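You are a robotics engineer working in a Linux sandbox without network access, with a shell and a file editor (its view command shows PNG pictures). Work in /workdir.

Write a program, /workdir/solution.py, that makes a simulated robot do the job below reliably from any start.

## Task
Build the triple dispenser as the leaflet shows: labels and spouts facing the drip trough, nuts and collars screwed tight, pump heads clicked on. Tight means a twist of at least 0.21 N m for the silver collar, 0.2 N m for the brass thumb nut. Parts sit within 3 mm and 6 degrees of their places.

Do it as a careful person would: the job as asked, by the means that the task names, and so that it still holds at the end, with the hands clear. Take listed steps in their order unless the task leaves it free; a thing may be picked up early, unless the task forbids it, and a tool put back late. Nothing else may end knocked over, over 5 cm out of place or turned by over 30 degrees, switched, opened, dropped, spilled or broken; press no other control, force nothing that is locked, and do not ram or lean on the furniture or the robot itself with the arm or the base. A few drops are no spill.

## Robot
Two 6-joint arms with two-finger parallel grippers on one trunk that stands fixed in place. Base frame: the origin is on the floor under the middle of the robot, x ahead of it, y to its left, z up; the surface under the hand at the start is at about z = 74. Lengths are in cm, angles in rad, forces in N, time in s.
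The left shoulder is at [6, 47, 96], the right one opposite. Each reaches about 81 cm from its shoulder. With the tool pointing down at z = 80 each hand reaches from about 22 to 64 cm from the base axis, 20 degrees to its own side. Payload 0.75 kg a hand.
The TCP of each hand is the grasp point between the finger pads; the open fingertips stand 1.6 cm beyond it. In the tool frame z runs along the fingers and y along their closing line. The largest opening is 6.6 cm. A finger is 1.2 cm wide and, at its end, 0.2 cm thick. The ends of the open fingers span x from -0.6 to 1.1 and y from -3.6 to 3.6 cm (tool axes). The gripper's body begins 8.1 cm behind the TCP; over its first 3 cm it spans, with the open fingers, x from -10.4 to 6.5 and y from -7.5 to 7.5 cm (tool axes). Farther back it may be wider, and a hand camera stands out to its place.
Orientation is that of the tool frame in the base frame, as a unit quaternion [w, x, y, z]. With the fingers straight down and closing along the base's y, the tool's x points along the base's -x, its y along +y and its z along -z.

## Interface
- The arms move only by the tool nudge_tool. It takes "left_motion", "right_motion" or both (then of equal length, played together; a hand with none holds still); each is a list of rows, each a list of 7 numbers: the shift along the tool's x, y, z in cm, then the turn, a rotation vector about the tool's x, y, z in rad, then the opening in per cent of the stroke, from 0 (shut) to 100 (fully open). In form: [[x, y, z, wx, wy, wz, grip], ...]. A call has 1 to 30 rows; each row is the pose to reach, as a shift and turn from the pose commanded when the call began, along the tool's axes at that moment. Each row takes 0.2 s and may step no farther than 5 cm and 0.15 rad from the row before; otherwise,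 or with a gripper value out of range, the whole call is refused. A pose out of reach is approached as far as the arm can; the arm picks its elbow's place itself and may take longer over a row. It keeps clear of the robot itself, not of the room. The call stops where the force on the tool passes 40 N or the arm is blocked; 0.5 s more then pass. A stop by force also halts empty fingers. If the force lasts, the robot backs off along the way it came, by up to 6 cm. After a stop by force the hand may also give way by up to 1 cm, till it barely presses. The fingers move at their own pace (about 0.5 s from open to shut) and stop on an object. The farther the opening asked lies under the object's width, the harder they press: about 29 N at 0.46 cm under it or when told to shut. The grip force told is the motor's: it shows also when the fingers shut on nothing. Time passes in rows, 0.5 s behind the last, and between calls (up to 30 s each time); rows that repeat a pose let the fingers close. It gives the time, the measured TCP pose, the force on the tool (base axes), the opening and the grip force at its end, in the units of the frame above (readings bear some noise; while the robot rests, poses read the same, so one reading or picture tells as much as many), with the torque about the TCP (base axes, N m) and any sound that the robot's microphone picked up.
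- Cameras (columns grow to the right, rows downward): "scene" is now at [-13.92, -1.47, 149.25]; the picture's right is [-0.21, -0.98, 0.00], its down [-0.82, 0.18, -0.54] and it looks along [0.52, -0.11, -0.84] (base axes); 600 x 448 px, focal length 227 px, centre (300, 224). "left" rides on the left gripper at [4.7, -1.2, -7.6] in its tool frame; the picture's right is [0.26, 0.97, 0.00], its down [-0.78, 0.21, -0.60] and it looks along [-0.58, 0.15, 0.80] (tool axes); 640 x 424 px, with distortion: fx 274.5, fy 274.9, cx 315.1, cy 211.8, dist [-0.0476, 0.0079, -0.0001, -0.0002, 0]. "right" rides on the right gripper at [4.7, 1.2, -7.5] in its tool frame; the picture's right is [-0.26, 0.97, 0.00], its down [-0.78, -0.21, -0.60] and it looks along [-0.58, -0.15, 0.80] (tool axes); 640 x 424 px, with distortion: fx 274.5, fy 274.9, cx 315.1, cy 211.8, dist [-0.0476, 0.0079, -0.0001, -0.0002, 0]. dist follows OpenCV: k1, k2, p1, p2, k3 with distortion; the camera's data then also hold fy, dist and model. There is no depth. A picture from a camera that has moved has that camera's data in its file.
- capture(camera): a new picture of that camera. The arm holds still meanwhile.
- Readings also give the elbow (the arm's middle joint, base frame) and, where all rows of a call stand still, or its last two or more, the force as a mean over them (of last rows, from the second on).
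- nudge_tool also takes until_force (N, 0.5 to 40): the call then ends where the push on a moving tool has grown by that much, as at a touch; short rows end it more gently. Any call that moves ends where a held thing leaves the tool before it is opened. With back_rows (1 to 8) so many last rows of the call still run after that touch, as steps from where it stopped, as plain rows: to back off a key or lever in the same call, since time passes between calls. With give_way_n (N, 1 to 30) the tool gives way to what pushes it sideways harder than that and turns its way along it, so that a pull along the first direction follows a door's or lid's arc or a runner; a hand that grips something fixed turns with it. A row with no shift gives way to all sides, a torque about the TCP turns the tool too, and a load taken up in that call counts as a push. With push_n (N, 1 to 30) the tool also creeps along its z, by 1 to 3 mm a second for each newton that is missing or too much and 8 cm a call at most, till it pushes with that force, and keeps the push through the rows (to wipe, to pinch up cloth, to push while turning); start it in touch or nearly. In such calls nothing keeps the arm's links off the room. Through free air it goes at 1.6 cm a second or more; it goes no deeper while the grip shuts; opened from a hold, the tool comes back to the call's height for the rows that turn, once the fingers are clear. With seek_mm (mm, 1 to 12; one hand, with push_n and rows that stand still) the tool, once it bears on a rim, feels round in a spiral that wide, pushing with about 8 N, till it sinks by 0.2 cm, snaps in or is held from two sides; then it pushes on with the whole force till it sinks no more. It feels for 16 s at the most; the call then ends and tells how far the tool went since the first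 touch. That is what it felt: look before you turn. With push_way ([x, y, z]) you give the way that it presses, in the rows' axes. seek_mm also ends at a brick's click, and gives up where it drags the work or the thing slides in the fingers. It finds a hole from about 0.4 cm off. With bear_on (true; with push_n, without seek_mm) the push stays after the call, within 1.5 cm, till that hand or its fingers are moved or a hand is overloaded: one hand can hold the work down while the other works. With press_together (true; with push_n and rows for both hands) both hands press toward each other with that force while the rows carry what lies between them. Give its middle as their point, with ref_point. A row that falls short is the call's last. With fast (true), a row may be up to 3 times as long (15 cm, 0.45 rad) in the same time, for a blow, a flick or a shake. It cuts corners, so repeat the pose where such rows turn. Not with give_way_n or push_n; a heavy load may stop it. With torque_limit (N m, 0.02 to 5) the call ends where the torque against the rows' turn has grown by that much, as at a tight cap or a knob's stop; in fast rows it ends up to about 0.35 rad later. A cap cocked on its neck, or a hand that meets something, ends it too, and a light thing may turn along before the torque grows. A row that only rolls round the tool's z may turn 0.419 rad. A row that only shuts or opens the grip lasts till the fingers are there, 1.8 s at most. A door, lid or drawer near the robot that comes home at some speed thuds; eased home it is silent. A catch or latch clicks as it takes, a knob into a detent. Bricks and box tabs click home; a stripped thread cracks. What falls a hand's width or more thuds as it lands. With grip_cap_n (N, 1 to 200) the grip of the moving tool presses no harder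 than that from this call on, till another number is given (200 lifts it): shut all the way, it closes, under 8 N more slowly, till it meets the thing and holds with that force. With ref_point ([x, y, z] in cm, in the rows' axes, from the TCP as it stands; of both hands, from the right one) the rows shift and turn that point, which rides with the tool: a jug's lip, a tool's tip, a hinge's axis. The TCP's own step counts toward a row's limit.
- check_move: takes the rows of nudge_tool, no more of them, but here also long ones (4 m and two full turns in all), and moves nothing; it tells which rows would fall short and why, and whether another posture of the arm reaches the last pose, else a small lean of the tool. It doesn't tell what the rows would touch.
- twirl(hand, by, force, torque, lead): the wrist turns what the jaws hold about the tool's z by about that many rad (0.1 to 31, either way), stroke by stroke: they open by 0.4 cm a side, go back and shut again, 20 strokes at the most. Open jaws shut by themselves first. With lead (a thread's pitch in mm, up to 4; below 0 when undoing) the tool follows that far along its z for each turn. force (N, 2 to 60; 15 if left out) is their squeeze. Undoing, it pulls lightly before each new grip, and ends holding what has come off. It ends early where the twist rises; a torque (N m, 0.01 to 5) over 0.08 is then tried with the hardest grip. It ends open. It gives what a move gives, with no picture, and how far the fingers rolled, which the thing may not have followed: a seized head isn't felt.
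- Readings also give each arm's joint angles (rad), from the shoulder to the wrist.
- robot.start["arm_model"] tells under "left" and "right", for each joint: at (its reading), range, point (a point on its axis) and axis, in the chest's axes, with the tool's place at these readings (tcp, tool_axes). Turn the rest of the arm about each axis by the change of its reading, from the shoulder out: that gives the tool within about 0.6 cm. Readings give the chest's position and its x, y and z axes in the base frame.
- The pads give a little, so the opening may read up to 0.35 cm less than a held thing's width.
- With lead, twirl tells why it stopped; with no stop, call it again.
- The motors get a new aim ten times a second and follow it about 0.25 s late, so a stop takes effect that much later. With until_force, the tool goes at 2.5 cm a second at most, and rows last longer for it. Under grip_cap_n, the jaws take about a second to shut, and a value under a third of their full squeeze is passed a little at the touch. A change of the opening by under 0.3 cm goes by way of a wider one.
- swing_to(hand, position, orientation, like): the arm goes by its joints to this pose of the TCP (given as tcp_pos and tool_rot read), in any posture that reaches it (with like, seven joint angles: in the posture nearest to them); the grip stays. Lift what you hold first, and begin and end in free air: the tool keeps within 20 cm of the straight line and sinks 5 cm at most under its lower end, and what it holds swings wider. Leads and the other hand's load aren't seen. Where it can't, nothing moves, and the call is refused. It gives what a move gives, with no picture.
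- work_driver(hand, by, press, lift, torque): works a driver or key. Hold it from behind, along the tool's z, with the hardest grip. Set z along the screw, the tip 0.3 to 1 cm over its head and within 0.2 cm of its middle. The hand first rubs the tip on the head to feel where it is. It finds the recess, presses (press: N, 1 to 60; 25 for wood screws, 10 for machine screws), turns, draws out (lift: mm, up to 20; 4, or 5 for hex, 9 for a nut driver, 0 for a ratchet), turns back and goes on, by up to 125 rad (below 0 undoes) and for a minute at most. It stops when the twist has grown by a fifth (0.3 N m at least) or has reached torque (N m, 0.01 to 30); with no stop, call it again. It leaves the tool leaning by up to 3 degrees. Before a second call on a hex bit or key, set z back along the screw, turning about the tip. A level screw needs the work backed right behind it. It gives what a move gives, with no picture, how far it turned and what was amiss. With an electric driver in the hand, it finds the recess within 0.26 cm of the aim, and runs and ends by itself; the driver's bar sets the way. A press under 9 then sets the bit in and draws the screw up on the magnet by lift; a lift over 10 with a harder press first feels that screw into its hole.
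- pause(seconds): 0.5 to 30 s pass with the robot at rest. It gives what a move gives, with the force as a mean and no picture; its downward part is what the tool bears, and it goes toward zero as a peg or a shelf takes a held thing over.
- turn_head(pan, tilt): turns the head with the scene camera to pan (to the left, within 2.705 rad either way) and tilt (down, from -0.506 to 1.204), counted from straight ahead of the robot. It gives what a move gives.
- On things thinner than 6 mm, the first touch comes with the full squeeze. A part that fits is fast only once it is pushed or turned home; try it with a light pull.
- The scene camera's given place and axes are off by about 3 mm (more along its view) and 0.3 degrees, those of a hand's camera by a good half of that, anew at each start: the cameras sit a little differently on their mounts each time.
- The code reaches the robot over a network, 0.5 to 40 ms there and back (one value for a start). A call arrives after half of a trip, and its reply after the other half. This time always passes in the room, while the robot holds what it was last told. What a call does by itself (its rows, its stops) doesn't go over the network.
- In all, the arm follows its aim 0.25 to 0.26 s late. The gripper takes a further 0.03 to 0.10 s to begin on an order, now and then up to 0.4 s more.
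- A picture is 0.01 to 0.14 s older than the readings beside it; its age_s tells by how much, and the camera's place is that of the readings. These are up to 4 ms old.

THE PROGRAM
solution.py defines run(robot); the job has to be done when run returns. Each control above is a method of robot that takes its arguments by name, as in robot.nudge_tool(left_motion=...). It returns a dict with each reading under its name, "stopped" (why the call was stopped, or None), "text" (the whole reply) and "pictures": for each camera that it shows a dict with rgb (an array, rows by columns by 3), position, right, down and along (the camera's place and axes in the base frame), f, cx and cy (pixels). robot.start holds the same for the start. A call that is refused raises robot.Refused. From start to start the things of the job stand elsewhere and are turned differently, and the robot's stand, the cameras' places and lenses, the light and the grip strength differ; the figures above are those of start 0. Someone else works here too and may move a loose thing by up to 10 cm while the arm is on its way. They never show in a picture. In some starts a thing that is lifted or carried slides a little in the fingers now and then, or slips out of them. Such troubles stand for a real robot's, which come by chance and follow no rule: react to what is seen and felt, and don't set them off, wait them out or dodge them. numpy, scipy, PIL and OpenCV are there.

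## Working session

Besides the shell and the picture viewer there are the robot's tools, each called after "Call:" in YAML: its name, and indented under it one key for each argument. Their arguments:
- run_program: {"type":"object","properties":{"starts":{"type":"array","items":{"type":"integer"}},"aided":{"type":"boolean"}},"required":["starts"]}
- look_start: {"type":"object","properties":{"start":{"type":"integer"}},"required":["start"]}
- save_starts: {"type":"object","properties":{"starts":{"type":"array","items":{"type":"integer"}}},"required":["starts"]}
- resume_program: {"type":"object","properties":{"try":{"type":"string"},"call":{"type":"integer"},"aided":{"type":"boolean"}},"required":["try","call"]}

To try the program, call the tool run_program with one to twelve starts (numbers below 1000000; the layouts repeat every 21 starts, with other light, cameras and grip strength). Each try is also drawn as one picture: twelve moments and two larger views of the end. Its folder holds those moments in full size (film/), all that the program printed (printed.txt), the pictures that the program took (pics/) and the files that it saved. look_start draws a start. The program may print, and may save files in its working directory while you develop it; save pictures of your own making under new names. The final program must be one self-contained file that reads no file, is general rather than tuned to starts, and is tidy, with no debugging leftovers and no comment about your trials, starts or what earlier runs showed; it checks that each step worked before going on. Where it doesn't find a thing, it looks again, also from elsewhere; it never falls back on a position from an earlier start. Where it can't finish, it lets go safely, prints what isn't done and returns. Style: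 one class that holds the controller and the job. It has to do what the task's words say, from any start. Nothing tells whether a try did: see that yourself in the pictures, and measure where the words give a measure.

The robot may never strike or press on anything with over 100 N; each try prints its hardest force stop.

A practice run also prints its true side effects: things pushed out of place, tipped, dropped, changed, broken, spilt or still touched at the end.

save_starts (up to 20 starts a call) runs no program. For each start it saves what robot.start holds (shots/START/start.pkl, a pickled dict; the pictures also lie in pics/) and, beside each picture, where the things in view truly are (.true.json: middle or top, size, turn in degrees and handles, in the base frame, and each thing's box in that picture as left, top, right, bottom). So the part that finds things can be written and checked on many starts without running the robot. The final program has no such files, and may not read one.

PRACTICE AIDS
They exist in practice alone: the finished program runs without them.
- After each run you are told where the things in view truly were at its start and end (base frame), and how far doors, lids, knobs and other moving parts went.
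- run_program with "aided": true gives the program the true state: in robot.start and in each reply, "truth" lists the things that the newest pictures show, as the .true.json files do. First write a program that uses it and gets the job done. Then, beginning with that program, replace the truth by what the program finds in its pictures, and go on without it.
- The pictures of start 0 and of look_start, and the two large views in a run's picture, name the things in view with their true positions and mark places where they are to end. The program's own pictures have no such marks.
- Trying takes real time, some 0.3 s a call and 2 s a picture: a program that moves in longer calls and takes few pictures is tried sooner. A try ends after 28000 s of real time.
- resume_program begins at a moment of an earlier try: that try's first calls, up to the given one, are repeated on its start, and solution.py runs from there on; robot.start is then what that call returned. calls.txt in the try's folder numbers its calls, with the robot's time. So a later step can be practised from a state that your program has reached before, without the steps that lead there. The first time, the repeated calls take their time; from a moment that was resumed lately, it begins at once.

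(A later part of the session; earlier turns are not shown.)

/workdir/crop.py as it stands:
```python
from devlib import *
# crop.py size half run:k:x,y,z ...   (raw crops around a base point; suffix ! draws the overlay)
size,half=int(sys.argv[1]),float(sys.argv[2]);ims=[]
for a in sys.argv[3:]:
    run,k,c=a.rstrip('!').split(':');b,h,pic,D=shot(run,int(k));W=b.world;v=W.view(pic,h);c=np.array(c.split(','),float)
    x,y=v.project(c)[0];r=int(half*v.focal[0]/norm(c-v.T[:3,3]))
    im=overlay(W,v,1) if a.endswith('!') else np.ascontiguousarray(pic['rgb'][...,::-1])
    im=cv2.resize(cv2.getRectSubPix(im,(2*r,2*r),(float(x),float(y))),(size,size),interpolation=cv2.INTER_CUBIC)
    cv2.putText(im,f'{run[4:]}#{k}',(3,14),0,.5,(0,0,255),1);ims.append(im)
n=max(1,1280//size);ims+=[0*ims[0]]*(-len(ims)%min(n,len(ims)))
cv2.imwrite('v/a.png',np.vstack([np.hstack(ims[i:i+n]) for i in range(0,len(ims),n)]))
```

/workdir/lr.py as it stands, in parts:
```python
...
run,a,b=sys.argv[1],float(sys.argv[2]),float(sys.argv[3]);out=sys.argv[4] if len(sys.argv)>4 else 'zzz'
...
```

Call:
run_program:
  starts: [34,35,36,37,38,39,40,43,47,49]
  aided: true

```text
start 34: the program ran to its end; ended at 2039 s after 1235 calls; force stops 0; side effects: none; picture: runs/023_start34/film.png
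truly, at the start (base frame, cm): dispenser rack middle [48.0, 0.2, 80.2], turned -96.0 degrees; shampoo bottle middle [61.8, 20.2, 80.3], turned -145.0 degrees; white pump middle [59.4, -23.8, 81.5], turned 80.0 degrees; conditioner bottle middle [49.2, 35.4, 80.3], turned 57.0 degrees; white pump middle [58.4, -29.2, 81.5], turned 80.0 degrees; body wash bottle middle [56.8, 48.1, 80.3], turned 58.0 degrees; white pump middle [57.5, -34.6, 81.5], turned 80.0 degrees; spacer sleeve middle [41.6, 31.7, 78.3], turned 126.0 degrees; spacer sleeve middle [57.6, 31.9, 78.3], turned 109.0 degrees; lock bar middle [62.5, -3.0, 75.6], turned -78.0 degrees; drip trough middle [36.5, -0.5, 75.3], turned -93.0 degrees; drip grid middle [33.9, -25.6, 75.7], turned -96.0 degrees; silver collar middle [69.1, -23.2, 74.9], turned 11.0 degrees; black pump head middle [30.8, -9.7, 75.0], turned -5.0 degrees; silver collar middle [44.0, -34.7, 74.9], turned -109.0 degrees; black pump head middle [42.9, -44.1, 75.0], turned 76.0 degrees
truly, at the end (base frame, cm): dispenser rack middle [35.6, -9.2, 80.2], turned -90.0 degrees; shampoo bottle middle [38.0, -2.1, 81.1], turned -90.0 degrees; white pump middle [38.0, -2.1, 84.1], turned 125.0 degrees; conditioner bottle middle [37.9, -9.2, 81.1], turned -92.0 degrees; white pump middle [37.8, -9.2, 84.1], turned 99.0 degrees; body wash bottle middle [37.9, -16.2, 81.1], turned -91.0 degrees; white pump middle [37.9, -16.2, 84.1], turned 103.0 degrees; spacer sleeve middle [37.9, -22.0, 80.5], turned 67.0 degrees; spacer sleeve middle [38.0, 3.5, 80.5], turned 64.0 degrees; lock bar middle [38.0, -9.1, 85.0], turned 90.0 degrees; drip trough middle [32.3, -9.2, 76.1], turned 90.0 degrees; drip grid middle [32.3, -9.0, 76.9], turned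 -90.0 degrees; silver collar middle [38.0, -2.1, 87.0], turned -64.0 degrees; black pump head middle [36.2, -16.2, 90.7], turned -90.0 degrees; silver collar middle [37.9, -9.2, 87.0], turned -89.0 degrees; black pump head middle [36.2, -9.2, 90.7], turned -90.0 degrees
The dispenser is built.
>gr >tr >he D ~ t g >bo b c s >sl s s >ba b >nu ~ n ~ n p p p c c D >co c h h ~ ~ ! h | anchors 15 real 3156 cpu 361 MB 292

start 35: the program ran to its end; ended at 3312 s after 2016 calls; force stops 0; side effects: none; picture: runs/023_start35/film.png
truly, at the start (base frame, cm): dispenser rack middle [47.4, -5.5, 80.2], turned -92.0 degrees; shampoo bottle middle [36.2, 34.0, 80.3], turned -114.0 degrees; white pump middle [69.9, -22.6, 81.5], turned 81.0 degrees; conditioner bottle middle [59.7, 20.1, 80.3], turned 25.0 degrees; white pump middle [69.0, -28.1, 81.5], turned 81.0 degrees; body wash bottle middle [45.9, 16.6, 80.3], turned 162.0 degrees; white pump middle [68.1, -33.5, 81.5], turned 81.0 degrees; spacer sleeve middle [48.4, 25.2, 78.3], turned 82.0 degrees; spacer sleeve middle [47.1, 39.4, 78.3], turned 81.0 degrees; lock bar middle [59.4, -2.2, 75.6], turned -87.0 degrees; drip trough middle [31.2, 4.8, 75.3], turned -77.0 degrees; drip grid middle [26.3, -31.9, 75.7], turned -92.0 degrees; silver collar middle [30.7, -12.4, 74.9], turned 53.0 degrees; black pump head middle [37.1, -36.6, 75.0], turned 151.0 degrees; silver collar middle [56.7, -26.8, 74.9], turned 3.0 degrees; black pump head middle [34.4, -23.7, 75.0], turned 25.0 degrees
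truly, at the end (base frame, cm): dispenser rack middle [32.6, -6.6, 80.2], turned -93.0 degrees; shampoo bottle middle [35.1, 0.4, 81.1], turned -92.0 degrees; white pump middle [35.1, 0.4, 84.1], turned 132.0 degrees; conditioner bottle middle [34.8, -6.7, 81.1], turned -93.0 degrees; white pump middle [34.8, -6.7, 84.1], turned 130.0 degrees; body wash bottle middle [34.4, -13.8, 81.1], turned -93.0 degrees; white pump middle [34.4, -13.8, 84.1], turned 83.0 degrees; spacer sleeve middle [34.3, -19.5, 80.5], turned 5.0 degrees; spacer sleeve middle [35.4, 6.1, 80.5], turned 27.0 degrees; lock bar middle [34.8, -6.6, 85.0], turned -93.0 degrees; drip trough middle [29.2, -6.5, 76.1], turned 88.0 degrees; drip grid middle [29.2, -6.5, 76.9], turned -93.0 degrees; silver collar middle [34.4, -13.8, 87.0], turned 43.0 degrees; black pump head middle [33.4, 0.2, 90.7], turned -84.0 degrees; silver collar middle [34.8, -6.7, 87.0], turned 18.0 degrees; black pump head middle [33.1, -6.6, 90.7], turned -94.0 degrees
The dispenser is built.
>gr >tr >he >co D ^ ~ ~ ^ ~ ~ ~ ^ ~ ^ ~ ~ ^ ~ ^ ~ ~ ^ ~ <the trough does not go in> ~ ~ ^ ~ ^ ~ ~ ^ ~ ~ ~ ^ ~ ~ ~ ^ ~ <the trough does not go in> ^ ~ ~ ^ ~ ^ ~ ~ ^ ~ ^ t g b <the conditioner is not where it should be> seek:conditioner <the conditioner is not where it should be> seek:conditioner <the conditioner is not where it should be> seek:conditioner <the conditioner is not where it should be> seek:conditioner c s >sl s ~ s >ba b ~ ~ ~ n ~ n p p p ~ c c ~ c <the head slipped from the fingers> seek:head right:head >he seek:head right:head >he seek:head h h ! h | anchors 26 real 4715 cpu 404 MB 292

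start 36: the program ran to its end; ended at 1168 s after 628 calls; force stops 0; side effects: none; picture: runs/023_start36/film.png
truly, at the start (base frame, cm): dispenser rack middle [48.3, 0.8, 80.2], turned -94.0 degrees; shampoo bottle middle [70.7, 27.5, 80.3], turned 5.0 degrees; white pump middle [68.8, -18.7, 81.5], turned 81.0 degrees; conditioner bottle middle [33.2, 19.5, 80.3], turned 86.0 degrees; white pump middle [68.0, -24.2, 81.5], turned 81.0 degrees; body wash bottle middle [60.6, 27.9, 80.3], turned -175.0 degrees; white pump middle [67.2, -29.6, 81.5], turned 81.0 degrees; spacer sleeve middle [44.8, 36.6, 78.3], turned 123.0 degrees; spacer sleeve middle [45.9, 30.5, 78.3], turned 99.0 degrees; lock bar middle [61.8, 3.5, 75.6], turned -94.0 degrees; drip trough middle [34.4, -2.8, 75.3], turned -88.0 degrees; drip grid middle [34.4, -25.8, 75.7], turned 91.0 degrees; silver collar middle [59.7, -21.3, 74.9], turned 85.0 degrees; black pump head middle [61.9, -49.8, 75.0], turned -7.0 degrees; silver collar middle [47.8, -34.1, 74.9], turned 145.0 degrees; black pump head middle [46.5, -22.4, 75.0], turned -163.0 degrees
truly, at the end (base frame, cm): dispenser rack middle [36.4, -7.5, 80.2], turned -89.0 degrees; shampoo bottle middle [38.5, -0.6, 81.1], turned -89.0 degrees; white pump middle [68.8, -18.7, 81.5], turned 81.0 degrees; conditioner bottle middle [38.7, -7.5, 81.1], turned -89.0 degrees; white pump middle [68.0, -24.2, 81.5], turned 81.0 degrees; body wash bottle middle [38.8, -14.4, 81.1], turned -90.0 degrees; white pump middle [67.2, -29.6, 81.5], turned 81.0 degrees; spacer sleeve middle [38.4, 5.3, 80.5], turned 83.0 degrees; spacer sleeve middle [38.8, -20.3, 80.5], turned 134.0 degrees; lock bar middle [49.4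, 7.1, 74.2], turned -88.0 degrees; drip trough middle [33.0, -7.6, 76.1], turned -89.0 degrees; drip grid middle [33.1, -7.4, 76.9], turned -89.0 degrees; silver collar middle [59.7, -21.3, 74.9], turned 85.0 degrees; black pump head middle [61.9, -49.8, 75.0], turned -7.0 degrees; silver collar middle [47.8, -34.1, 74.9], turned 145.0 degrees; black pump head middle [35.6, -49.5, 75.0], turned -119.0 degrees
Giving up: the bar is not to be found.
Not fitted: 1 x bar, 2 x nut, 3 x pump, 3 x collar, 3 x head
>gr >tr >he D ^ ~ t g >bo ~ ~ b c s >sl s s <the bar slipped from the fingers> seek:bar <the bar is not to be found> seek:bar <the bar is not where it should be> seek:bar <the bar is not to be found> seek:bar <the bar is not where it should be> seek:bar <the bar is not to be found> | anchors 8 real 1582 cpu 204 MB 309

start 37: the program ran to its end; ended at 1968 s after 1239 calls; force stops 0; side effects: none; picture: runs/023_start37/film.png
truly, at the start (base frame, cm): dispenser rack middle [42.3, -12.2, 80.2], turned -100.0 degrees; shampoo bottle middle [51.6, 12.0, 80.3], turned 67.0 degrees; white pump middle [58.8, -29.8, 81.5], turned 98.0 degrees; conditioner bottle middle [31.8, 19.7, 80.3], turned 101.0 degrees; white pump middle [59.6, -35.3, 81.5], turned 98.0 degrees; body wash bottle middle [41.7, 14.5, 80.3], turned 9.0 degrees; white pump middle [60.3, -40.7, 81.5], turned 98.0 degrees; spacer sleeve middle [33.2, 27.9, 78.3], turned 68.0 degrees; spacer sleeve middle [43.3, 22.5, 78.3], turned 94.0 degrees; lock bar middle [59.5, -8.0, 75.6], turned -90.0 degrees; drip trough middle [29.5, -9.0, 75.3], turned 95.0 degrees; drip grid middle [37.8, -55.9, 75.7], turned 165.0 degrees; silver collar middle [38.1, -33.8, 74.9], turned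 -159.0 degrees; black pump head middle [33.0, -44.3, 75.0], turned -104.0 degrees; silver collar middle [51.1, -36.9, 74.9], turned 141.0 degrees; black pump head middle [60.4, -53.1, 75.0], turned 36.0 degrees
truly, at the end (base frame, cm): dispenser rack middle [33.3, -7.8, 80.2], turned -92.0 degrees; shampoo bottle middle [35.8, -0.9, 81.1], turned -92.0 degrees; white pump middle [35.8, -0.9, 84.1], turned 133.0 degrees; conditioner bottle middle [35.6, -7.8, 81.1], turned -94.0 degrees; white pump middle [35.6, -7.9, 84.1], turned 135.0 degrees; body wash bottle middle [35.3, -14.8, 81.1], turned -93.0 degrees; white pump middle [35.4, -14.8, 84.1], turned 132.0 degrees; spacer sleeve middle [36.0, 4.9, 80.5], turned 35.0 degrees; spacer sleeve middle [35.1, -20.6, 80.5], turned 30.0 degrees; lock bar middle [35.5, -7.9, 85.0], turned -92.0 degrees; drip trough middle [30.0, -7.6, 76.1], turned 88.0 degrees; drip grid middle [30.0, -7.4, 76.9], turned -92.0 degrees; silver collar middle [35.8, -0.9, 87.0], turned -130.0 degrees; black pump head middle [34.1, -0.9, 90.7], turned -90.0 degrees; silver collar middle [35.3, -14.8, 87.0], turned 165.0 degrees; black pump head middle [33.6, -14.7, 90.7], turned -93.0 degrees
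The dispenser is built.
>tr >he D ^ t g b c s >sl s s b >nu n n p p p c ~ c <the fingers do not get around the collar> c h h ~ ! h | anchors 16 real 3017 cpu 340 MB 363

start 38: the program ran to its end; ended at 1918 s after 1209 calls; force stops 0; side effects: none; picture: runs/023_start38/film.png
truly, at the start (base frame, cm): dispenser rack middle [44.1, -9.0, 80.2], turned -97.0 degrees; shampoo bottle middle [41.3, 18.7, 80.3], turned 160.0 degrees; white pump middle [58.0, -28.8, 81.5], turned 87.0 degrees; conditioner bottle middle [30.4, 11.7, 80.3], turned -152.0 degrees; white pump middle [57.7, -34.3, 81.5], turned 87.0 degrees; body wash bottle middle [61.1, 15.1, 80.3], turned 103.0 degrees; white pump middle [57.4, -39.8, 81.5], turned 87.0 degrees; spacer sleeve middle [40.6, 37.9, 78.3], turned 102.0 degrees; spacer sleeve middle [44.3, 30.0, 78.3], turned 101.0 degrees; lock bar middle [59.7, -6.8, 75.6], turned -92.0 degrees; drip trough middle [30.6, -4.6, 75.3], turned -90.0 degrees; drip grid middle [35.0, -37.4, 75.7], turned 22.0 degrees; silver collar middle [31.0, -19.2, 74.9], turned -78.0 degrees; black pump head middle [41.0, -51.6, 75.0], turned -52.0 degrees; silver collar middle [49.4, -30.6, 74.9], turned 41.0 degrees; black pump head middle [50.9, -41.1, 75.0], turned -178.0 degrees
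truly, at the end (base frame, cm): dispenser rack middle [32.6, -8.1, 80.2], turned -92.0 degrees; shampoo bottle middle [35.0, -1.3, 81.1], turned -93.0 degrees; white pump middle [35.0, -1.2, 84.1], turned 132.0 degrees; conditioner bottle middle [34.9, -8.2, 81.1], turned -93.0 degrees; white pump middle [34.9, -8.2, 84.1], turned 128.0 degrees; body wash bottle middle [34.5, -15.1, 81.1], turned -94.0 degrees; white pump middle [34.4, -15.2, 84.1], turned 116.0 degrees; spacer sleeve middle [35.3, 4.6, 80.5], turned 55.0 degrees; spacer sleeve middle [34.3, -21.0, 80.5], turned 127.0 degrees; lock bar middle [34.9, -8.2, 85.0], turned -92.0 degrees; drip trough middle [29.2, -8.0, 76.1], turned -92.0 degrees; drip grid middle [29.2, -7.9, 76.9], turned 87.0 degrees; silver collar middle [34.5, -15.1, 87.0], turned -90.0 degrees; black pump head middle [54.6, -46.6, 75.0], turned 140.0 degrees; silver collar middle [34.9, -8.2, 87.0], turned 57.0 degrees; black pump head middle [50.9, -41.1, 75.0], turned -178.0 degrees
Giving up: the fallen head is out of reach.
Not fitted: 3 x head
>co >tr >co D t g >bo b c s >sl s s >ba b <the nut is not where it should be> seek:nut <the fingers do not get around the nut> ~ ~ ~ ~ ~ n n p p p c ~ c c <the head slipped from the fingers> seek:head right:head <the fallen head is out of reach> right:head <the fallen head is out of reach> right:head <the fallen head is out of reach> right:head <the fallen head is out of reach> right:head <the fallen head is out of reach> | anchors 22 real 2995 cpu 372 MB 293

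start 39: the program ran to its end; ended at 1990 s after 1194 calls; force stops 0; side effects: none; picture: runs/023_start39/film.png
truly, at the start (base frame, cm): dispenser rack middle [53.1, -0.2, 80.2], turned -89.0 degrees; shampoo bottle middle [36.2, 48.1, 80.3], turned 83.0 degrees; white pump middle [64.7, -25.9, 81.5], turned 86.0 degrees; conditioner bottle middle [56.2, 20.7, 80.3], turned 52.0 degrees; white pump middle [64.3, -31.3, 81.5], turned 86.0 degrees; body wash bottle middle [48.5, 39.3, 80.3], turned 166.0 degrees; white pump middle [63.9, -36.8, 81.5], turned 86.0 degrees; spacer sleeve middle [46.3, 28.2, 78.3], turned 61.0 degrees; spacer sleeve middle [41.6, 39.1, 78.3], turned 113.0 degrees; lock bar middle [64.6, 3.9, 75.6], turned -89.0 degrees; drip trough middle [36.2, 1.8, 75.3], turned 62.0 degrees; drip grid middle [34.5, -29.4, 75.7], turned -99.0 degrees; silver collar middle [55.9, -27.6, 74.9], turned 71.0 degrees; black pump head middle [52.9, -20.7, 75.0], turned 38.0 degrees; silver collar middle [31.9, -12.4, 74.9], turned -9.0 degrees; black pump head middle [49.4, -33.2, 75.0], turned 21.0 degrees
truly, at the end (base frame, cm): dispenser rack middle [34.7, -8.5, 80.2], turned -90.0 degrees; shampoo bottle middle [37.0, -1.4, 81.1], turned -90.0 degrees; white pump middle [37.1, -1.4, 84.1], turned 120.0 degrees; conditioner bottle middle [37.0, -8.5, 81.1], turned -91.0 degrees; white pump middle [37.0, -8.6, 84.1], turned 117.0 degrees; body wash bottle middle [36.9, -15.5, 81.1], turned -91.0 degrees; white pump middle [36.8, -15.5, 84.1], turned 120.0 degrees; spacer sleeve middle [36.9, -21.2, 80.5], turned 91.0 degrees; spacer sleeve middle [37.1, 4.3, 80.5], turned 68.0 degrees; lock bar middle [37.0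, -8.4, 85.0], turned -90.0 degrees; drip trough middle [31.3, -8.5, 76.1], turned 90.0 degrees; drip grid middle [31.4, -8.4, 76.9], turned -90.0 degrees; silver collar middle [37.0, -1.4, 87.0], turned 100.0 degrees; black pump head middle [35.3, -8.5, 90.7], turned -91.0 degrees; silver collar middle [37.0, -8.5, 87.0], turned -19.0 degrees; black pump head middle [35.3, -1.4, 90.7], turned -91.0 degrees
The dispenser is built.
>gr >tr >he >he >co D D t g >bo b c s >sl s s D >ba ~ ~ b >nu ~ n n p p p c c c h h ~ h | anchors 13 real 3027 cpu 354 MB 304

start 40: the program ran to its end; ended at 1953 s after 1205 calls; force stops 0; side effects: none; picture: runs/023_start40/film.png
truly, at the start (base frame, cm): dispenser rack middle [43.6, -7.5, 80.2], turned -89.0 degrees; shampoo bottle middle [44.1, 16.2, 80.3], turned 159.0 degrees; white pump middle [60.6, -29.2, 81.5], turned 86.0 degrees; conditioner bottle middle [28.5, 15.2, 80.3], turned -17.0 degrees; white pump middle [60.2, -34.7, 81.5], turned 86.0 degrees; body wash bottle middle [51.4, 39.1, 80.3], turned -96.0 degrees; white pump middle [59.8, -40.1, 81.5], turned 86.0 degrees; spacer sleeve middle [33.4, 26.2, 78.3], turned 97.0 degrees; spacer sleeve middle [37.8, 33.6, 78.3], turned 74.0 degrees; lock bar middle [55.4, -8.9, 75.6], turned -86.0 degrees; drip trough middle [31.6, -6.6, 75.3], turned -88.0 degrees; drip grid middle [27.4, -38.5, 75.7], turned -87.0 degrees; silver collar middle [32.4, -21.2, 74.9], turned 23.0 degrees; black pump head middle [51.4, -55.4, 75.0], turned 90.0 degrees; silver collar middle [37.1, -28.8, 74.9], turned -111.0 degrees; black pump head middle [39.7, -39.2, 75.0], turned -22.0 degrees
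truly, at the end (base frame, cm): dispenser rack middle [33.3, -7.6, 80.2], turned -93.0 degrees; shampoo bottle middle [35.8, -0.8, 81.1], turned -94.0 degrees; white pump middle [35.9, -0.7, 84.1], turned 132.0 degrees; conditioner bottle middle [35.6, -7.7, 81.1], turned -92.0 degrees; white pump middle [35.6, -7.7, 84.1], turned 129.0 degrees; body wash bottle middle [35.2, -14.7, 81.1], turned -95.0 degrees; white pump middle [35.2, -14.7, 84.1], turned 117.0 degrees; spacer sleeve middle [34.8, -20.5, 80.5], turned 30.0 degrees; spacer sleeve middle [36.2, 5.0, 80.5], turned 27.0 degrees; lock bar middle [35.5, -7.8, 85.0], turned 87.0 degrees; drip trough middle [29.9, -7.3, 76.1], turned -93.0 degrees; drip grid middle [30.0, -7.4, 76.9], turned -93.0 degrees; silver collar middle [35.2, -14.7, 87.0], turned 23.0 degrees; black pump head middle [33.5, -14.6, 90.7], turned -92.0 degrees; silver collar middle [35.6, -7.7, 87.0], turned -119.0 degrees; black pump head middle [34.2, -0.6, 90.7], turned -95.0 degrees
The dispenser is built.
>tr >co >nu D ^ t ~ g b c s >sl s s ~ b <the nut is not where it should be> seek:nut >nu ~ n ~ n p p p c c c h h ! h | anchors 13 real 2981 cpu 331 MB 298

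start 43: the program ran to its end; ended at 2294 s after 1372 calls; force stops 0; side effects: none; picture: runs/023_start43/film.png
truly, at the start (base frame, cm): dispenser rack middle [51.9, 4.1, 80.2], turned -92.0 degrees; shampoo bottle middle [43.8, 28.3, 80.3], turned 1.0 degrees; white pump middle [52.6, -19.7, 81.5], turned 83.0 degrees; conditioner bottle middle [60.0, 37.2, 80.3], turned -7.0 degrees; white pump middle [51.9, -25.2, 81.5], turned 83.0 degrees; body wash bottle middle [34.5, 21.8, 80.3], turned 171.0 degrees; white pump middle [51.3, -30.6, 81.5], turned 83.0 degrees; spacer sleeve middle [34.2, 33.3, 78.3], turned 125.0 degrees; spacer sleeve middle [50.1, 31.1, 78.3], turned 117.0 degrees; lock bar middle [66.3, 6.6, 75.6], turned -88.0 degrees; drip trough middle [30.5, 6.1, 75.3], turned 92.0 degrees; drip grid middle [35.5, -24.1, 75.7], turned -84.0 degrees; silver collar middle [39.9, -1.4, 74.9], turned -155.0 degrees; black pump head middle [42.8, -17.0, 75.0], turned -90.0 degrees; silver collar middle [37.0, -8.9, 74.9], turned 128.0 degrees; black pump head middle [41.8, -28.4, 75.0], turned 20.0 degrees
truly, at the end (base frame, cm): dispenser rack middle [34.3, -8.3, 80.2], turned -89.0 degrees; shampoo bottle middle [36.5, -1.1, 81.1], turned -89.0 degrees; white pump middle [36.5, -1.1, 84.1], turned 117.0 degrees; conditioner bottle middle [36.6, -8.2, 81.1], turned -90.0 degrees; white pump middle [36.6, -8.2, 84.1], turned 107.0 degrees; body wash bottle middle [36.9, -15.1, 81.1], turned -89.0 degrees; white pump middle [36.8, -15.1, 84.1], turned 110.0 degrees; spacer sleeve middle [36.3, 4.5, 80.5], turned 97.0 degrees; spacer sleeve middle [36.9, -21.0, 80.5], turned 43.0 degrees; lock bar middle [36.7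, -8.2, 85.0], turned -89.0 degrees; drip trough middle [31.0, -8.4, 76.1], turned -89.0 degrees; drip grid middle [31.1, -8.5, 76.9], turned -89.0 degrees; silver collar middle [36.5, -1.1, 87.0], turned -160.0 degrees; black pump head middle [35.2, -15.4, 90.7], turned -82.0 degrees; silver collar middle [36.6, -8.2, 87.0], turned 123.0 degrees; black pump head middle [34.9, -8.3, 90.7], turned -87.0 degrees
The dispenser is built.
>gr >tr >he >co >co >nu >nu D D t g >bo b c s >sl s s D >ba ~ b <the nut is not where it should be> seek:nut >nu <the fingers do not get around the nut> ~ n n <the pump is not where it should be> seek:stand p p p ~ c c c ~ ! h h >he ~ ~ ! h | anchors 15 real 3457 cpu 398 MB 292

start 47: the program ran to its end; ended at 1404 s after 844 calls; force stops 0; side effects: none; picture: runs/023_start47/film.png
truly, at the start (base frame, cm): dispenser rack middle [53.2, -0.7, 80.2], turned -93.0 degrees; shampoo bottle middle [33.3, 5.9, 80.3], turned 103.0 degrees; white pump middle [60.5, -39.8, 81.5], turned 61.0 degrees; conditioner bottle middle [36.9, 37.0, 80.3], turned 132.0 degrees; white pump middle [57.8, -44.6, 81.5], turned 61.0 degrees; body wash bottle middle [66.7, 23.2, 80.3], turned 107.0 degrees; white pump middle [55.2, -49.4, 81.5], turned 61.0 degrees; spacer sleeve middle [39.4, 17.0, 78.3], turned 83.0 degrees; spacer sleeve middle [46.7, 27.8, 78.3], turned 74.0 degrees; lock bar middle [68.3, -15.4, 75.6], turned -91.0 degrees; drip trough middle [39.0, -10.2, 75.3], turned 70.0 degrees; drip grid middle [32.4, -48.1, 75.7], turned 77.0 degrees; silver collar middle [43.7, -40.9, 74.9], turned 80.0 degrees; black pump head middle [39.1, -25.6, 75.0], turned -155.0 degrees; silver collar middle [56.8, -25.3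, 74.9], turned -42.0 degrees; black pump head middle [32.1, -33.7, 75.0], turned 24.0 degrees
truly, at the end (base frame, cm): dispenser rack middle [36.4, -9.9, 80.2], turned -93.0 degrees; shampoo bottle middle [39.1, -3.1, 81.1], turned -93.0 degrees; white pump middle [60.5, -39.8, 81.5], turned 61.0 degrees; conditioner bottle middle [38.7, -10.2, 81.1], turned -93.0 degrees; white pump middle [57.8, -44.6, 81.5], turned 61.0 degrees; body wash bottle middle [38.3, -17.0, 81.1], turned -94.0 degrees; white pump middle [55.2, -49.4, 81.5], turned 61.0 degrees; spacer sleeve middle [38.0, -22.8, 80.5], turned 90.0 degrees; spacer sleeve middle [39.4, 2.7, 80.5], turned 54.0 degrees; lock bar middle [38.7, -10.1, 85.0], turned 87.0 degrees; drip trough middle [33.0, -9.7, 76.1], turned 87.0 degrees; drip grid middle [33.1, -9.5, 76.9], turned 87.0 degrees; silver collar middle [43.7, -40.9, 74.9], turned 80.0 degrees; black pump head middle [50.3, -56.7, 75.0], turned 134.0 degrees; silver collar middle [56.8, -25.3, 74.9], turned -42.0 degrees; black pump head middle [32.1, -33.7, 75.0], turned 24.0 degrees
Giving up: the right arm has no free way.
Not fitted: 1 x nut, 3 x pump, 3 x collar, 3 x head
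>sh >tr >he >co >nu D ~ ~ t g >bo b <the conditioner slipped from the fingers> seek:conditioner right:conditioner >co seek:conditioner c s <the sleeve slipped from the fingers> seek:sleeve right:sleeve >sl seek:sleeve >sl s s >ba ~ b >nu n ~ ~ <the right arm has no free way> <the right arm has no free way> <the right arm has no free way> <the right arm has no free way> <the right arm has no free way> <the right arm has no free way> | anchors 16 real 2025 cpu 209 MB 290

start 49: the program ran to its end; ended at 2050 s after 1277 calls; force stops 0; side effects: none; picture: runs/023_start49/film.png
truly, at the start (base frame, cm): dispenser rack middle [46.8, 4.0, 80.2], turned -93.0 degrees; shampoo bottle middle [31.1, 44.0, 80.3], turned 14.0 degrees; white pump middle [57.3, -19.7, 81.5], turned 88.0 degrees; conditioner bottle middle [31.3, 16.9, 80.3], turned -133.0 degrees; white pump middle [57.0, -25.2, 81.5], turned 88.0 degrees; body wash bottle middle [50.9, 27.6, 80.3], turned -167.0 degrees; white pump middle [56.8, -30.7, 81.5], turned 88.0 degrees; spacer sleeve middle [31.5, 33.9, 78.3], turned 105.0 degrees; spacer sleeve middle [44.6, 33.0, 78.3], turned 116.0 degrees; lock bar middle [60.8, 9.0, 75.6], turned -85.0 degrees; drip trough middle [31.5, -0.3, 75.3], turned 65.0 degrees; drip grid middle [28.1, -23.2, 75.7], turned -84.0 degrees; silver collar middle [36.8, -33.3, 74.9], turned 66.0 degrees; black pump head middle [42.2, -15.9, 75.0], turned 46.0 degrees; black pump head middle [34.6, -41.1, 75.0], turned 8.0 degrees; silver collar middle [40.2, -26.3, 74.9], turned -155.0 degrees
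truly, at the end (base frame, cm): dispenser rack middle [32.7, -6.7, 80.2], turned -88.0 degrees; shampoo bottle middle [34.7, 0.3, 81.1], turned -89.0 degrees; white pump middle [34.7, 0.3, 84.1], turned 132.0 degrees; conditioner bottle middle [35.0, -6.7, 81.1], turned -87.0 degrees; white pump middle [34.9, -6.7, 84.1], turned 127.0 degrees; body wash bottle middle [35.1, -13.6, 81.1], turned -88.0 degrees; white pump middle [35.2, -13.7, 84.1], turned 122.0 degrees; spacer sleeve middle [34.6, 6.1, 80.5], turned 72.0 degrees; spacer sleeve middle [35.3, -19.5, 80.5], turned 42.0 degrees; lock bar middle [34.9, -6.7, 85.0], turned -88.0 degrees; drip trough middle [29.3, -6.7, 76.1], turned 92.0 degrees; drip grid middle [29.4, -6.5, 77.1], turned -88.0 degrees; silver collar middle [35.1, -13.6, 87.0], turned 74.0 degrees; black pump head middle [33.4, -13.7, 90.7], turned -89.0 degrees; silver collar middle [34.7, 0.3, 87.0], turned -9.0 degrees; black pump head middle [33.3, -6.8, 90.7], turned -87.0 degrees
Giving up: there is no way to move the head.
Not fitted: 1 x head
>gr >tr >he D D ^ ~ ~ ^ ~ t g ~ b c s >sl s s b >nu ~ n n p p p c c D >co c h h D <there is no way to move the head> <there is no way to move the head> <there is no way to move the head> <there is no way to move the head> <there is no way to move the head> <there is no way to move the head> | anchors 20 real 3107 cpu 369 MB 298
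```

```bash
cd /workdir; cat lr.py; grep -n "slipped" runs/023_start36/log.txt; python3 lr.py 023_start36 760 1200 | cut -c1-170 | head -70
```

```text
import sys,re,numpy as np
# lr.py run t0 t1 [grep-out] : log with part error relative to the rack's
run,a,b=sys.argv[1],float(sys.argv[2]),float(sys.argv[3]);out=sys.argv[4] if len(sys.argv)>4 else 'zzz'
for l in open(f'/workdir/runs/{run}/log.txt'):
    m=re.match(r'\s*(\d+) c\d+\s+(.*)',l)
    if not m or not a<=int(m[1])<=b or re.search(out,l): continue
    s=m[2];k=re.search(r'(\[[^\]]*\])(-?\d*) rack (\[[^\]]*\])(-?\d*)',s)
    if k and not s.split()[2]=='rack':
        v=np.array(k[1][1:-1].split(),float)-np.array(k[3][1:-1].split(),float);s=s[:k.start()]+'e['+' '.join(f'{x:.2f}' for x in v)+']'+k[2]+s[k.end():]
    else: s=re.sub(r' rack (\[[^\]]*\]-?\d*|-)( |$)',' ',s[::-1].replace('','',0)[::-1],count=1) if s.count('rack')>1 else s
    s=re.sub(r'\b0\.','.',s);s=re.sub(' +',' ',s).replace('-.00','0').replace('.00','0').replace('-0 ','0 ').replace('-0]','0]')
    print(m[1],s[:140])
212:  783 c469 TROUBLE the bar slipped from the fingers
764 #96 l bar e[.07 0 -.12]-0
766 #97 l bar e[.07 .01 -.12]-0
770 width 4.63 32.7
772 in [.41 0 1.20]
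783 ! /28 stopped in row 28 (left hand): the held thing left the tool; the commanded pose is now the measured one heard: thud F [0 0 -1] M0.02
783 TROUBLE the bar slipped from the fingers
786 == seek bar
800 #99 sightings .65@[49.2 6.4]t0 .29@[49.1 14.2]t0 .08@[29.8 -10.8]t0
817 #101 sightings .62@[49.5 7.0]t0
828 #103 sightings .40@[49.2 8.0]t0
842 #108 sightings .69@[49.0 7.5]t0 .16@[29.4 -14.2]t0 .14@[25.4 48.4]t0
859 #110 sightings .70@[49.1 6.1]t0
874 #115 sightings .72@[49.3 6.7]t0 .15@[43.0 -65.3]t0
882 #117 sightings .65@[49.2 6.3]t0
882 TROUBLE the bar is not to be found
882 == seek bar
900 #119 sightings .58@[49.2 6.7]t0 .28@[49.0 13.9]t0 .12@[28.6 -1.9]t0
917 #121 sightings .68@[49.2 6.2]t0
927 #123 sightings .77@[49.1 6.5]t0
927 found [49.1 6.3 75.4] [-.34 -.79 1.40]0
927 == fit bar
927 grasp bar left 14 4 1.3 [49.1 6.3 75.4]
932 #124 l NOT SEEN bar e[-.39 -.79 1.33]0
932 TROUBLE the bar is not where it should be
935 == seek bar
955 #126 sightings .62@[49.2 6.6]t0 .25@[49.1 14.3]t0 .12@[29.1 1.1]t0
972 #128 sightings .56@[49.5 6.9]t0
989 #133 sightings .71@[48.9 7.4]t0 .14@[25.3 48.2]t0 .11@[26.6 19.3]t0
1001 #135 sightings .65@[49.2 6.5]t0
1018 #140 sightings .74@[49.2 6.7]t0 .15@[41.9 -65.5]t0
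1027 #142 sightings .67@[49.2 6.3]t0 .10@[48.8 21.1]t0
1027 TROUBLE the bar is not to be found
1027 == seek bar
1046 #144 sightings .63@[49.2 6.5]t0 .24@[49.0 14.1]t0 .12@[27.0 6.0]t0
1064 #146 sightings .74@[49.6 6.2]t0
1064 found [49.6 6.0 75.4] [.21 -1.08 1.40]-0
1064 == fit bar
1064 grasp bar left 14 4 1.3 [49.6 6.0 75.4]
1070 #147 l NOT SEEN bar e[.15 -1.09 1.32]-0
1070 TROUBLE the bar is not where it should be
1073 == seek bar
1086 #149 sightings .76@[49.2 6.2]t0 .13@[28.7 .6]t0 .10@[26.9 19.2]t0
1104 #151 sightings .60@[49.5 7.0]t0
1121 #156 sightings .72@[48.9 7.4]t0 .14@[25.3 48.2]t0 .11@[26.5 19.4]t0
1132 #158 sightings .62@[49.1 6.4]t0
1148 #163 sightings .75@[49.3 6.8]t0 .15@[42.1 -65.4]t0
1156 #165 sightings .67@[49.2 6.1]t0
1156 TROUBLE the bar is not to be found
1168 == end
```

```bash
cd /workdir && python3 lr.py 023_start36 735 765 | cut -c1-170; rm -f v/a.png; python3 crop.py 420 19 023_start36:96:58,5,75! 023_start36:97:58,5,75! 023_start36:98:51,7,75 023_start36:100:51,7,75 023_start36:101:51,7,75 023_start36:124:51,7,75!
```

```text
741 lower 9.20 [0 -.01 9.29][-.1 -.0 .0] F [0 0 1]
745 lower .80 [.03 -.01 .91][-.3 -.2 .0] F [0 -1 2]
748 lower -.05 [.04 -.06 .16][-.3 -.2 .0] F [1 -2 -1] TOUCH [0 2 5]
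750 lower -.35 [.05 -.08 .15][-.3 -.2 .0] F [3 -3 -1] TOUCH [-2 2 8]
754 #95 l sleeve e[.08 .03 -.11]
754 == fit bar
754 grasp bar left 35 5 4.3 [61.9 3.5 75.3]
764 #96 l bar e[.07 0 -.12]-0
```

View /workdir/v/a.png

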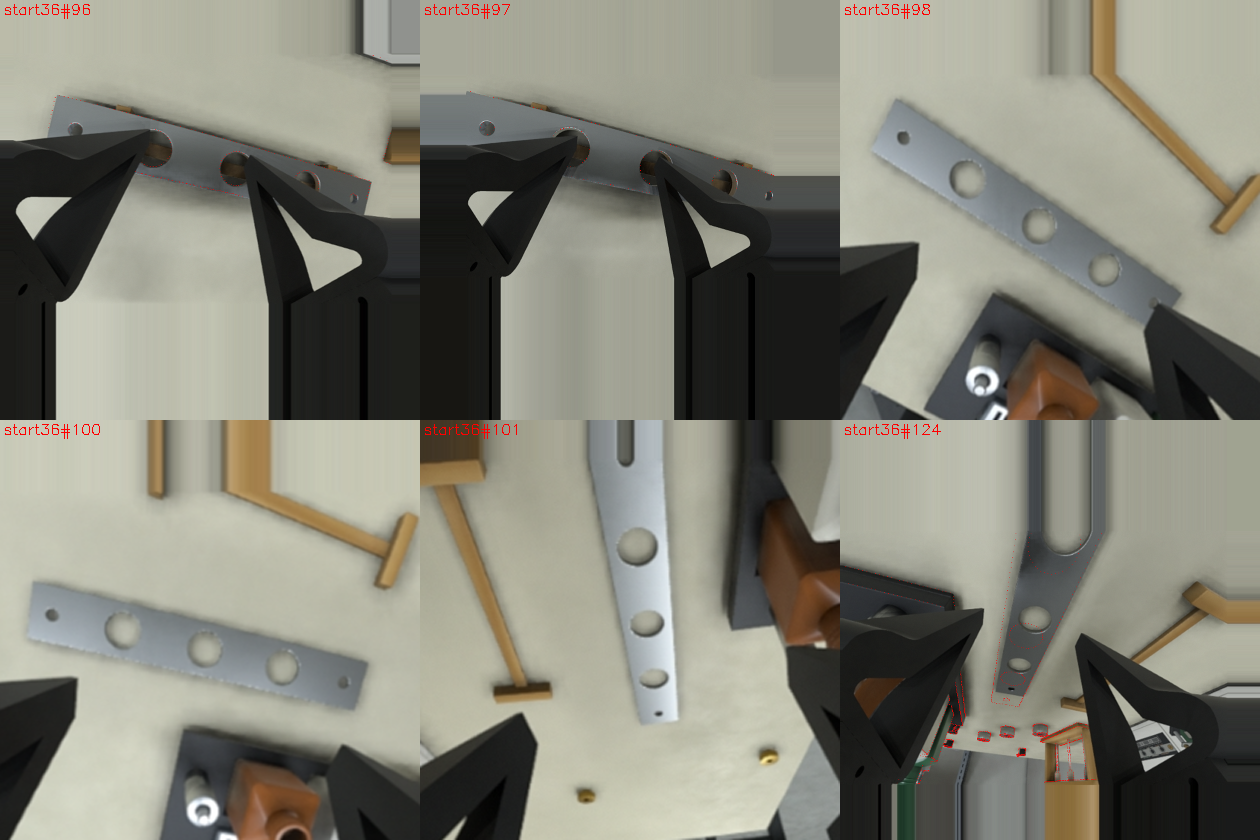

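```bash
cd /workdir && python3 lr.py 023_start38 1850 1920 | cut -c1-170 | head -30; echo; python3 lr.py 023_start47 1290 1410 | cut -c1-170 | head -60; echo; python3 lr.py 023_start49 1990 2060 | cut -c1-170 | head -30
```

```text
1858 #274 sightings .88@[40.2 -11.6]t90 .81@[40.3 -13.9]t90 .81@[39.7 -18.6]t90
1858 found [39.2 -11.4 75.2] -
1858 == right head
1858 TROUBLE the fallen head is out of reach
1871 == right head
1871 TROUBLE the fallen head is out of reach
1881 == right head
1881 TROUBLE the fallen head is out of reach
1892 == right head
1892 TROUBLE the fallen head is out of reach
1892 == right head
1892 TROUBLE the fallen head is out of reach
1918 == end

1293 lower 2.20 [-.28 -.11 2.52][-.3 -.1 .0] F [2 -2 1]
1293 aim [0 0 0] .0
1293 #173 r nut - rack [.82 .22 .06]-1 [-.32 -.12 2.59][-.2 -.0 .0]
1293 #174 l nut - rack [.84 .26 .06]-1 [-.29 -.19 2.59][-.3 .2 .0]
1300 #175 r nut - rack [.85 .28 .06]-1 [-.02 -.03 2.55][.3 -.5 .0]
1300 #176 l nut - rack [.83 .31 .06]-1 [-.02 -.04 2.54][.3 -.5 .0]
1308 #177 l nut - rack [.81 .34 .06]-1 [.04 .04 2.06][.3 -.4 .0]
1310 lower 1.55 [.03 -.27 1.88][-.5 -.3 .0] F [1 -3 2]
1318 lower .73 [.09 -.22 1.34][-.4 -.5 -.0] F [1 0 -1] TOUCH [-5 5 6]
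1330 wiggle .25 .4 [-.15 -.42 1.35][-.5 -.4 .0]
1333 lower .73 [.08 -.54 1.73][-.9 -.6 -.0] F [-3 5 -1] TOUCH [-1 0 11]
1334 aim [0 0 0] .0
1334 #178 r nut - rack [.88 .33 .06]-1 [.27 -.78 2.94][-1.2 -1.4 -.0]
1334 #179 l nut - rack [.86 .35 .06]-1 [.37 -.77 2.90][-1.4 -1.2 -.0]
1338 #180 r nut - rack [.86 .36 .06]-1 [-.01 .01 1.92][.4 -.1 .0]
1338 #181 l nut - rack [.87 .38 .06]-1 [.03 .01 1.90][.4 -.1 .0]
1341 lower 1.55 [.06 -.21 1.97][-.5 -.5 -.0] F [7 -9 0]
1346 lower .73 [.01 -.31 1.35][-.7 -.6 -.0] F [0 0 -1] TOUCH [-3 3 9]
1359 wiggle .4 .4 [-.28 -.26 1.35][-.2 -.1 .0]
1362 lower .73 [-.20 -.38 1.33][-.3 -.5 -.0] F [1 -1 -1] TOUCH [-1 1 10]
1363 aim [0 0 0] .0
1363 #182 r nut - rack [.85 .38 .06]-1 [-.22 -.45 2.41][-.7 -2.1 -.0]
1363 #183 l nut - rack [.85 .38 .06]-1 [-.27 -.43 2.44][-.7 -1.4 -.0]
1368 #184 r nut - rack [.85 .38 .06]-1 [-.03 -.03 2.04][-.1 -.2 .0]
1368 #185 l nut - rack [.86 .40 .06]-1 [-.08 -.02 2.05][-.1 .4 -.0]
1373 #186 l nut - rack [.85 .40 .06]-1 [.04 .06 1.73][.1 -.1 .0]
1376 lower 1.55 [-.09 .07 1.60][.1 .3 -.0] F [2 -4 1]
1382 lower .73 [-.08 .02 .94][.1 .0 -.0] F [-6 8 4]
1385 lower .38 [-.10 .02 .93][-.0 .0 -.0] F [5 -5 2] TOUCH [-4 5 11]
1388 lower .43 [-.18 .08 .95][.1 .2 -.0] F [-2 3 -2] TOUCH [-4 5 8]
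1391 #187 l nut - rack [.85 .30 .06]-1
1391 == screw nut
1396 TROUBLE the right arm has no free way
1396 == fit nut
1396 == screw nut
1396 TROUBLE the right arm has no free way
1396 == fit nut
1396 == screw nut
1396 TROUBLE the right arm has no free way
1396 == fit nut
1396 == screw nut
1396 TROUBLE the right arm has no free way
1396 == fit nut
1396 == screw nut
1396 TROUBLE the right arm has no free way
1396 == fit nut
1396 == screw nut
1396 TROUBLE the right arm has no free way
1404 == end

1991 #273 r stand - rack [.06 .11 .03]-0
1994 #274 r stand - rack [.07 .12 .03]-0
1999 width 3.95 23.1
1999 in [.29 0 .65]
2008 #275 r stand - rack [.07 .13 .03]-0
2008 dragged [49.9 -20.9] 87
2008 TROUBLE there is no way to move the head
2015 == fit head
2015 TROUBLE there is no way to move the head
2015 == fit head
2015 TROUBLE there is no way to move the head
2015 == fit head
2015 TROUBLE there is no way to move the head
2015 == fit head
2015 TROUBLE there is no way to move the head
2015 == fit head
2015 TROUBLE there is no way to move the head
2050 == end
```

```bash
cd /workdir && python3 lr.py 023_start38 1790 1858 | cut -c1-170 | tail -16; rm -f v/a.png; python3 crop.py 420 14 023_start38:271:39,-12,78! 023_start38:273:39,-12,78 023_start38:274:39,-12,78 ; cp v/a.png v/b.png; python3 -c "
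import cv2,numpy as np
ims=[cv2.resize(cv2.imread(f'runs/023_start49/o{k}.jpg'),(630,418)) for k in (273,275)]
cv2.imwrite('v/a.png',np.vstack([cv2.imread('v/b.png'),np.hstack(ims)]))"; ls runs/023_start38/film | tr '\n' ' '
```

```text
1817 #267 l rack [.68 .08 .03]0 h .09
1817 #268 r None None rack [.72 .08 .03]0 h .08
1817 == fit head
1817 grasp head right 0 0 .0 [43.0 -50.3 74.0]
1826 #269 r head e[-.04 .20 -.05]0
1828 #270 r head e[-.04 .18 -.05]0
1832 width 2.24 31.1
1834 in [.24 0 .51]
1837 ! /18 stopped in row 12 (right hand): the held thing left the tool; the commanded pose is now the measured one heard: thud F [5 1 1] M-.01
1837 TROUBLE the head slipped from the fingers
1838 == seek head
1846 #272 sightings .69@[40.5 -19.3]t90 .57@[57.9 -45.4]t90 .42@[39.3 -22.5]t0
1858 #274 sightings .88@[40.2 -11.6]t90 .81@[40.3 -13.9]t90 .81@[39.7 -18.6]t90
1858 found [39.2 -11.4 75.2] -
1858 == right head
1858 TROUBLE the fallen head is out of reach
00_0s.png 01_64s.png 02_113s.png 03_188s.png 04_309s.png 05_476s.png 06_653s.png 07_847s.png 08_1044s.png 09_1285s.png 10_1582s.png 11_1918s.png 
```

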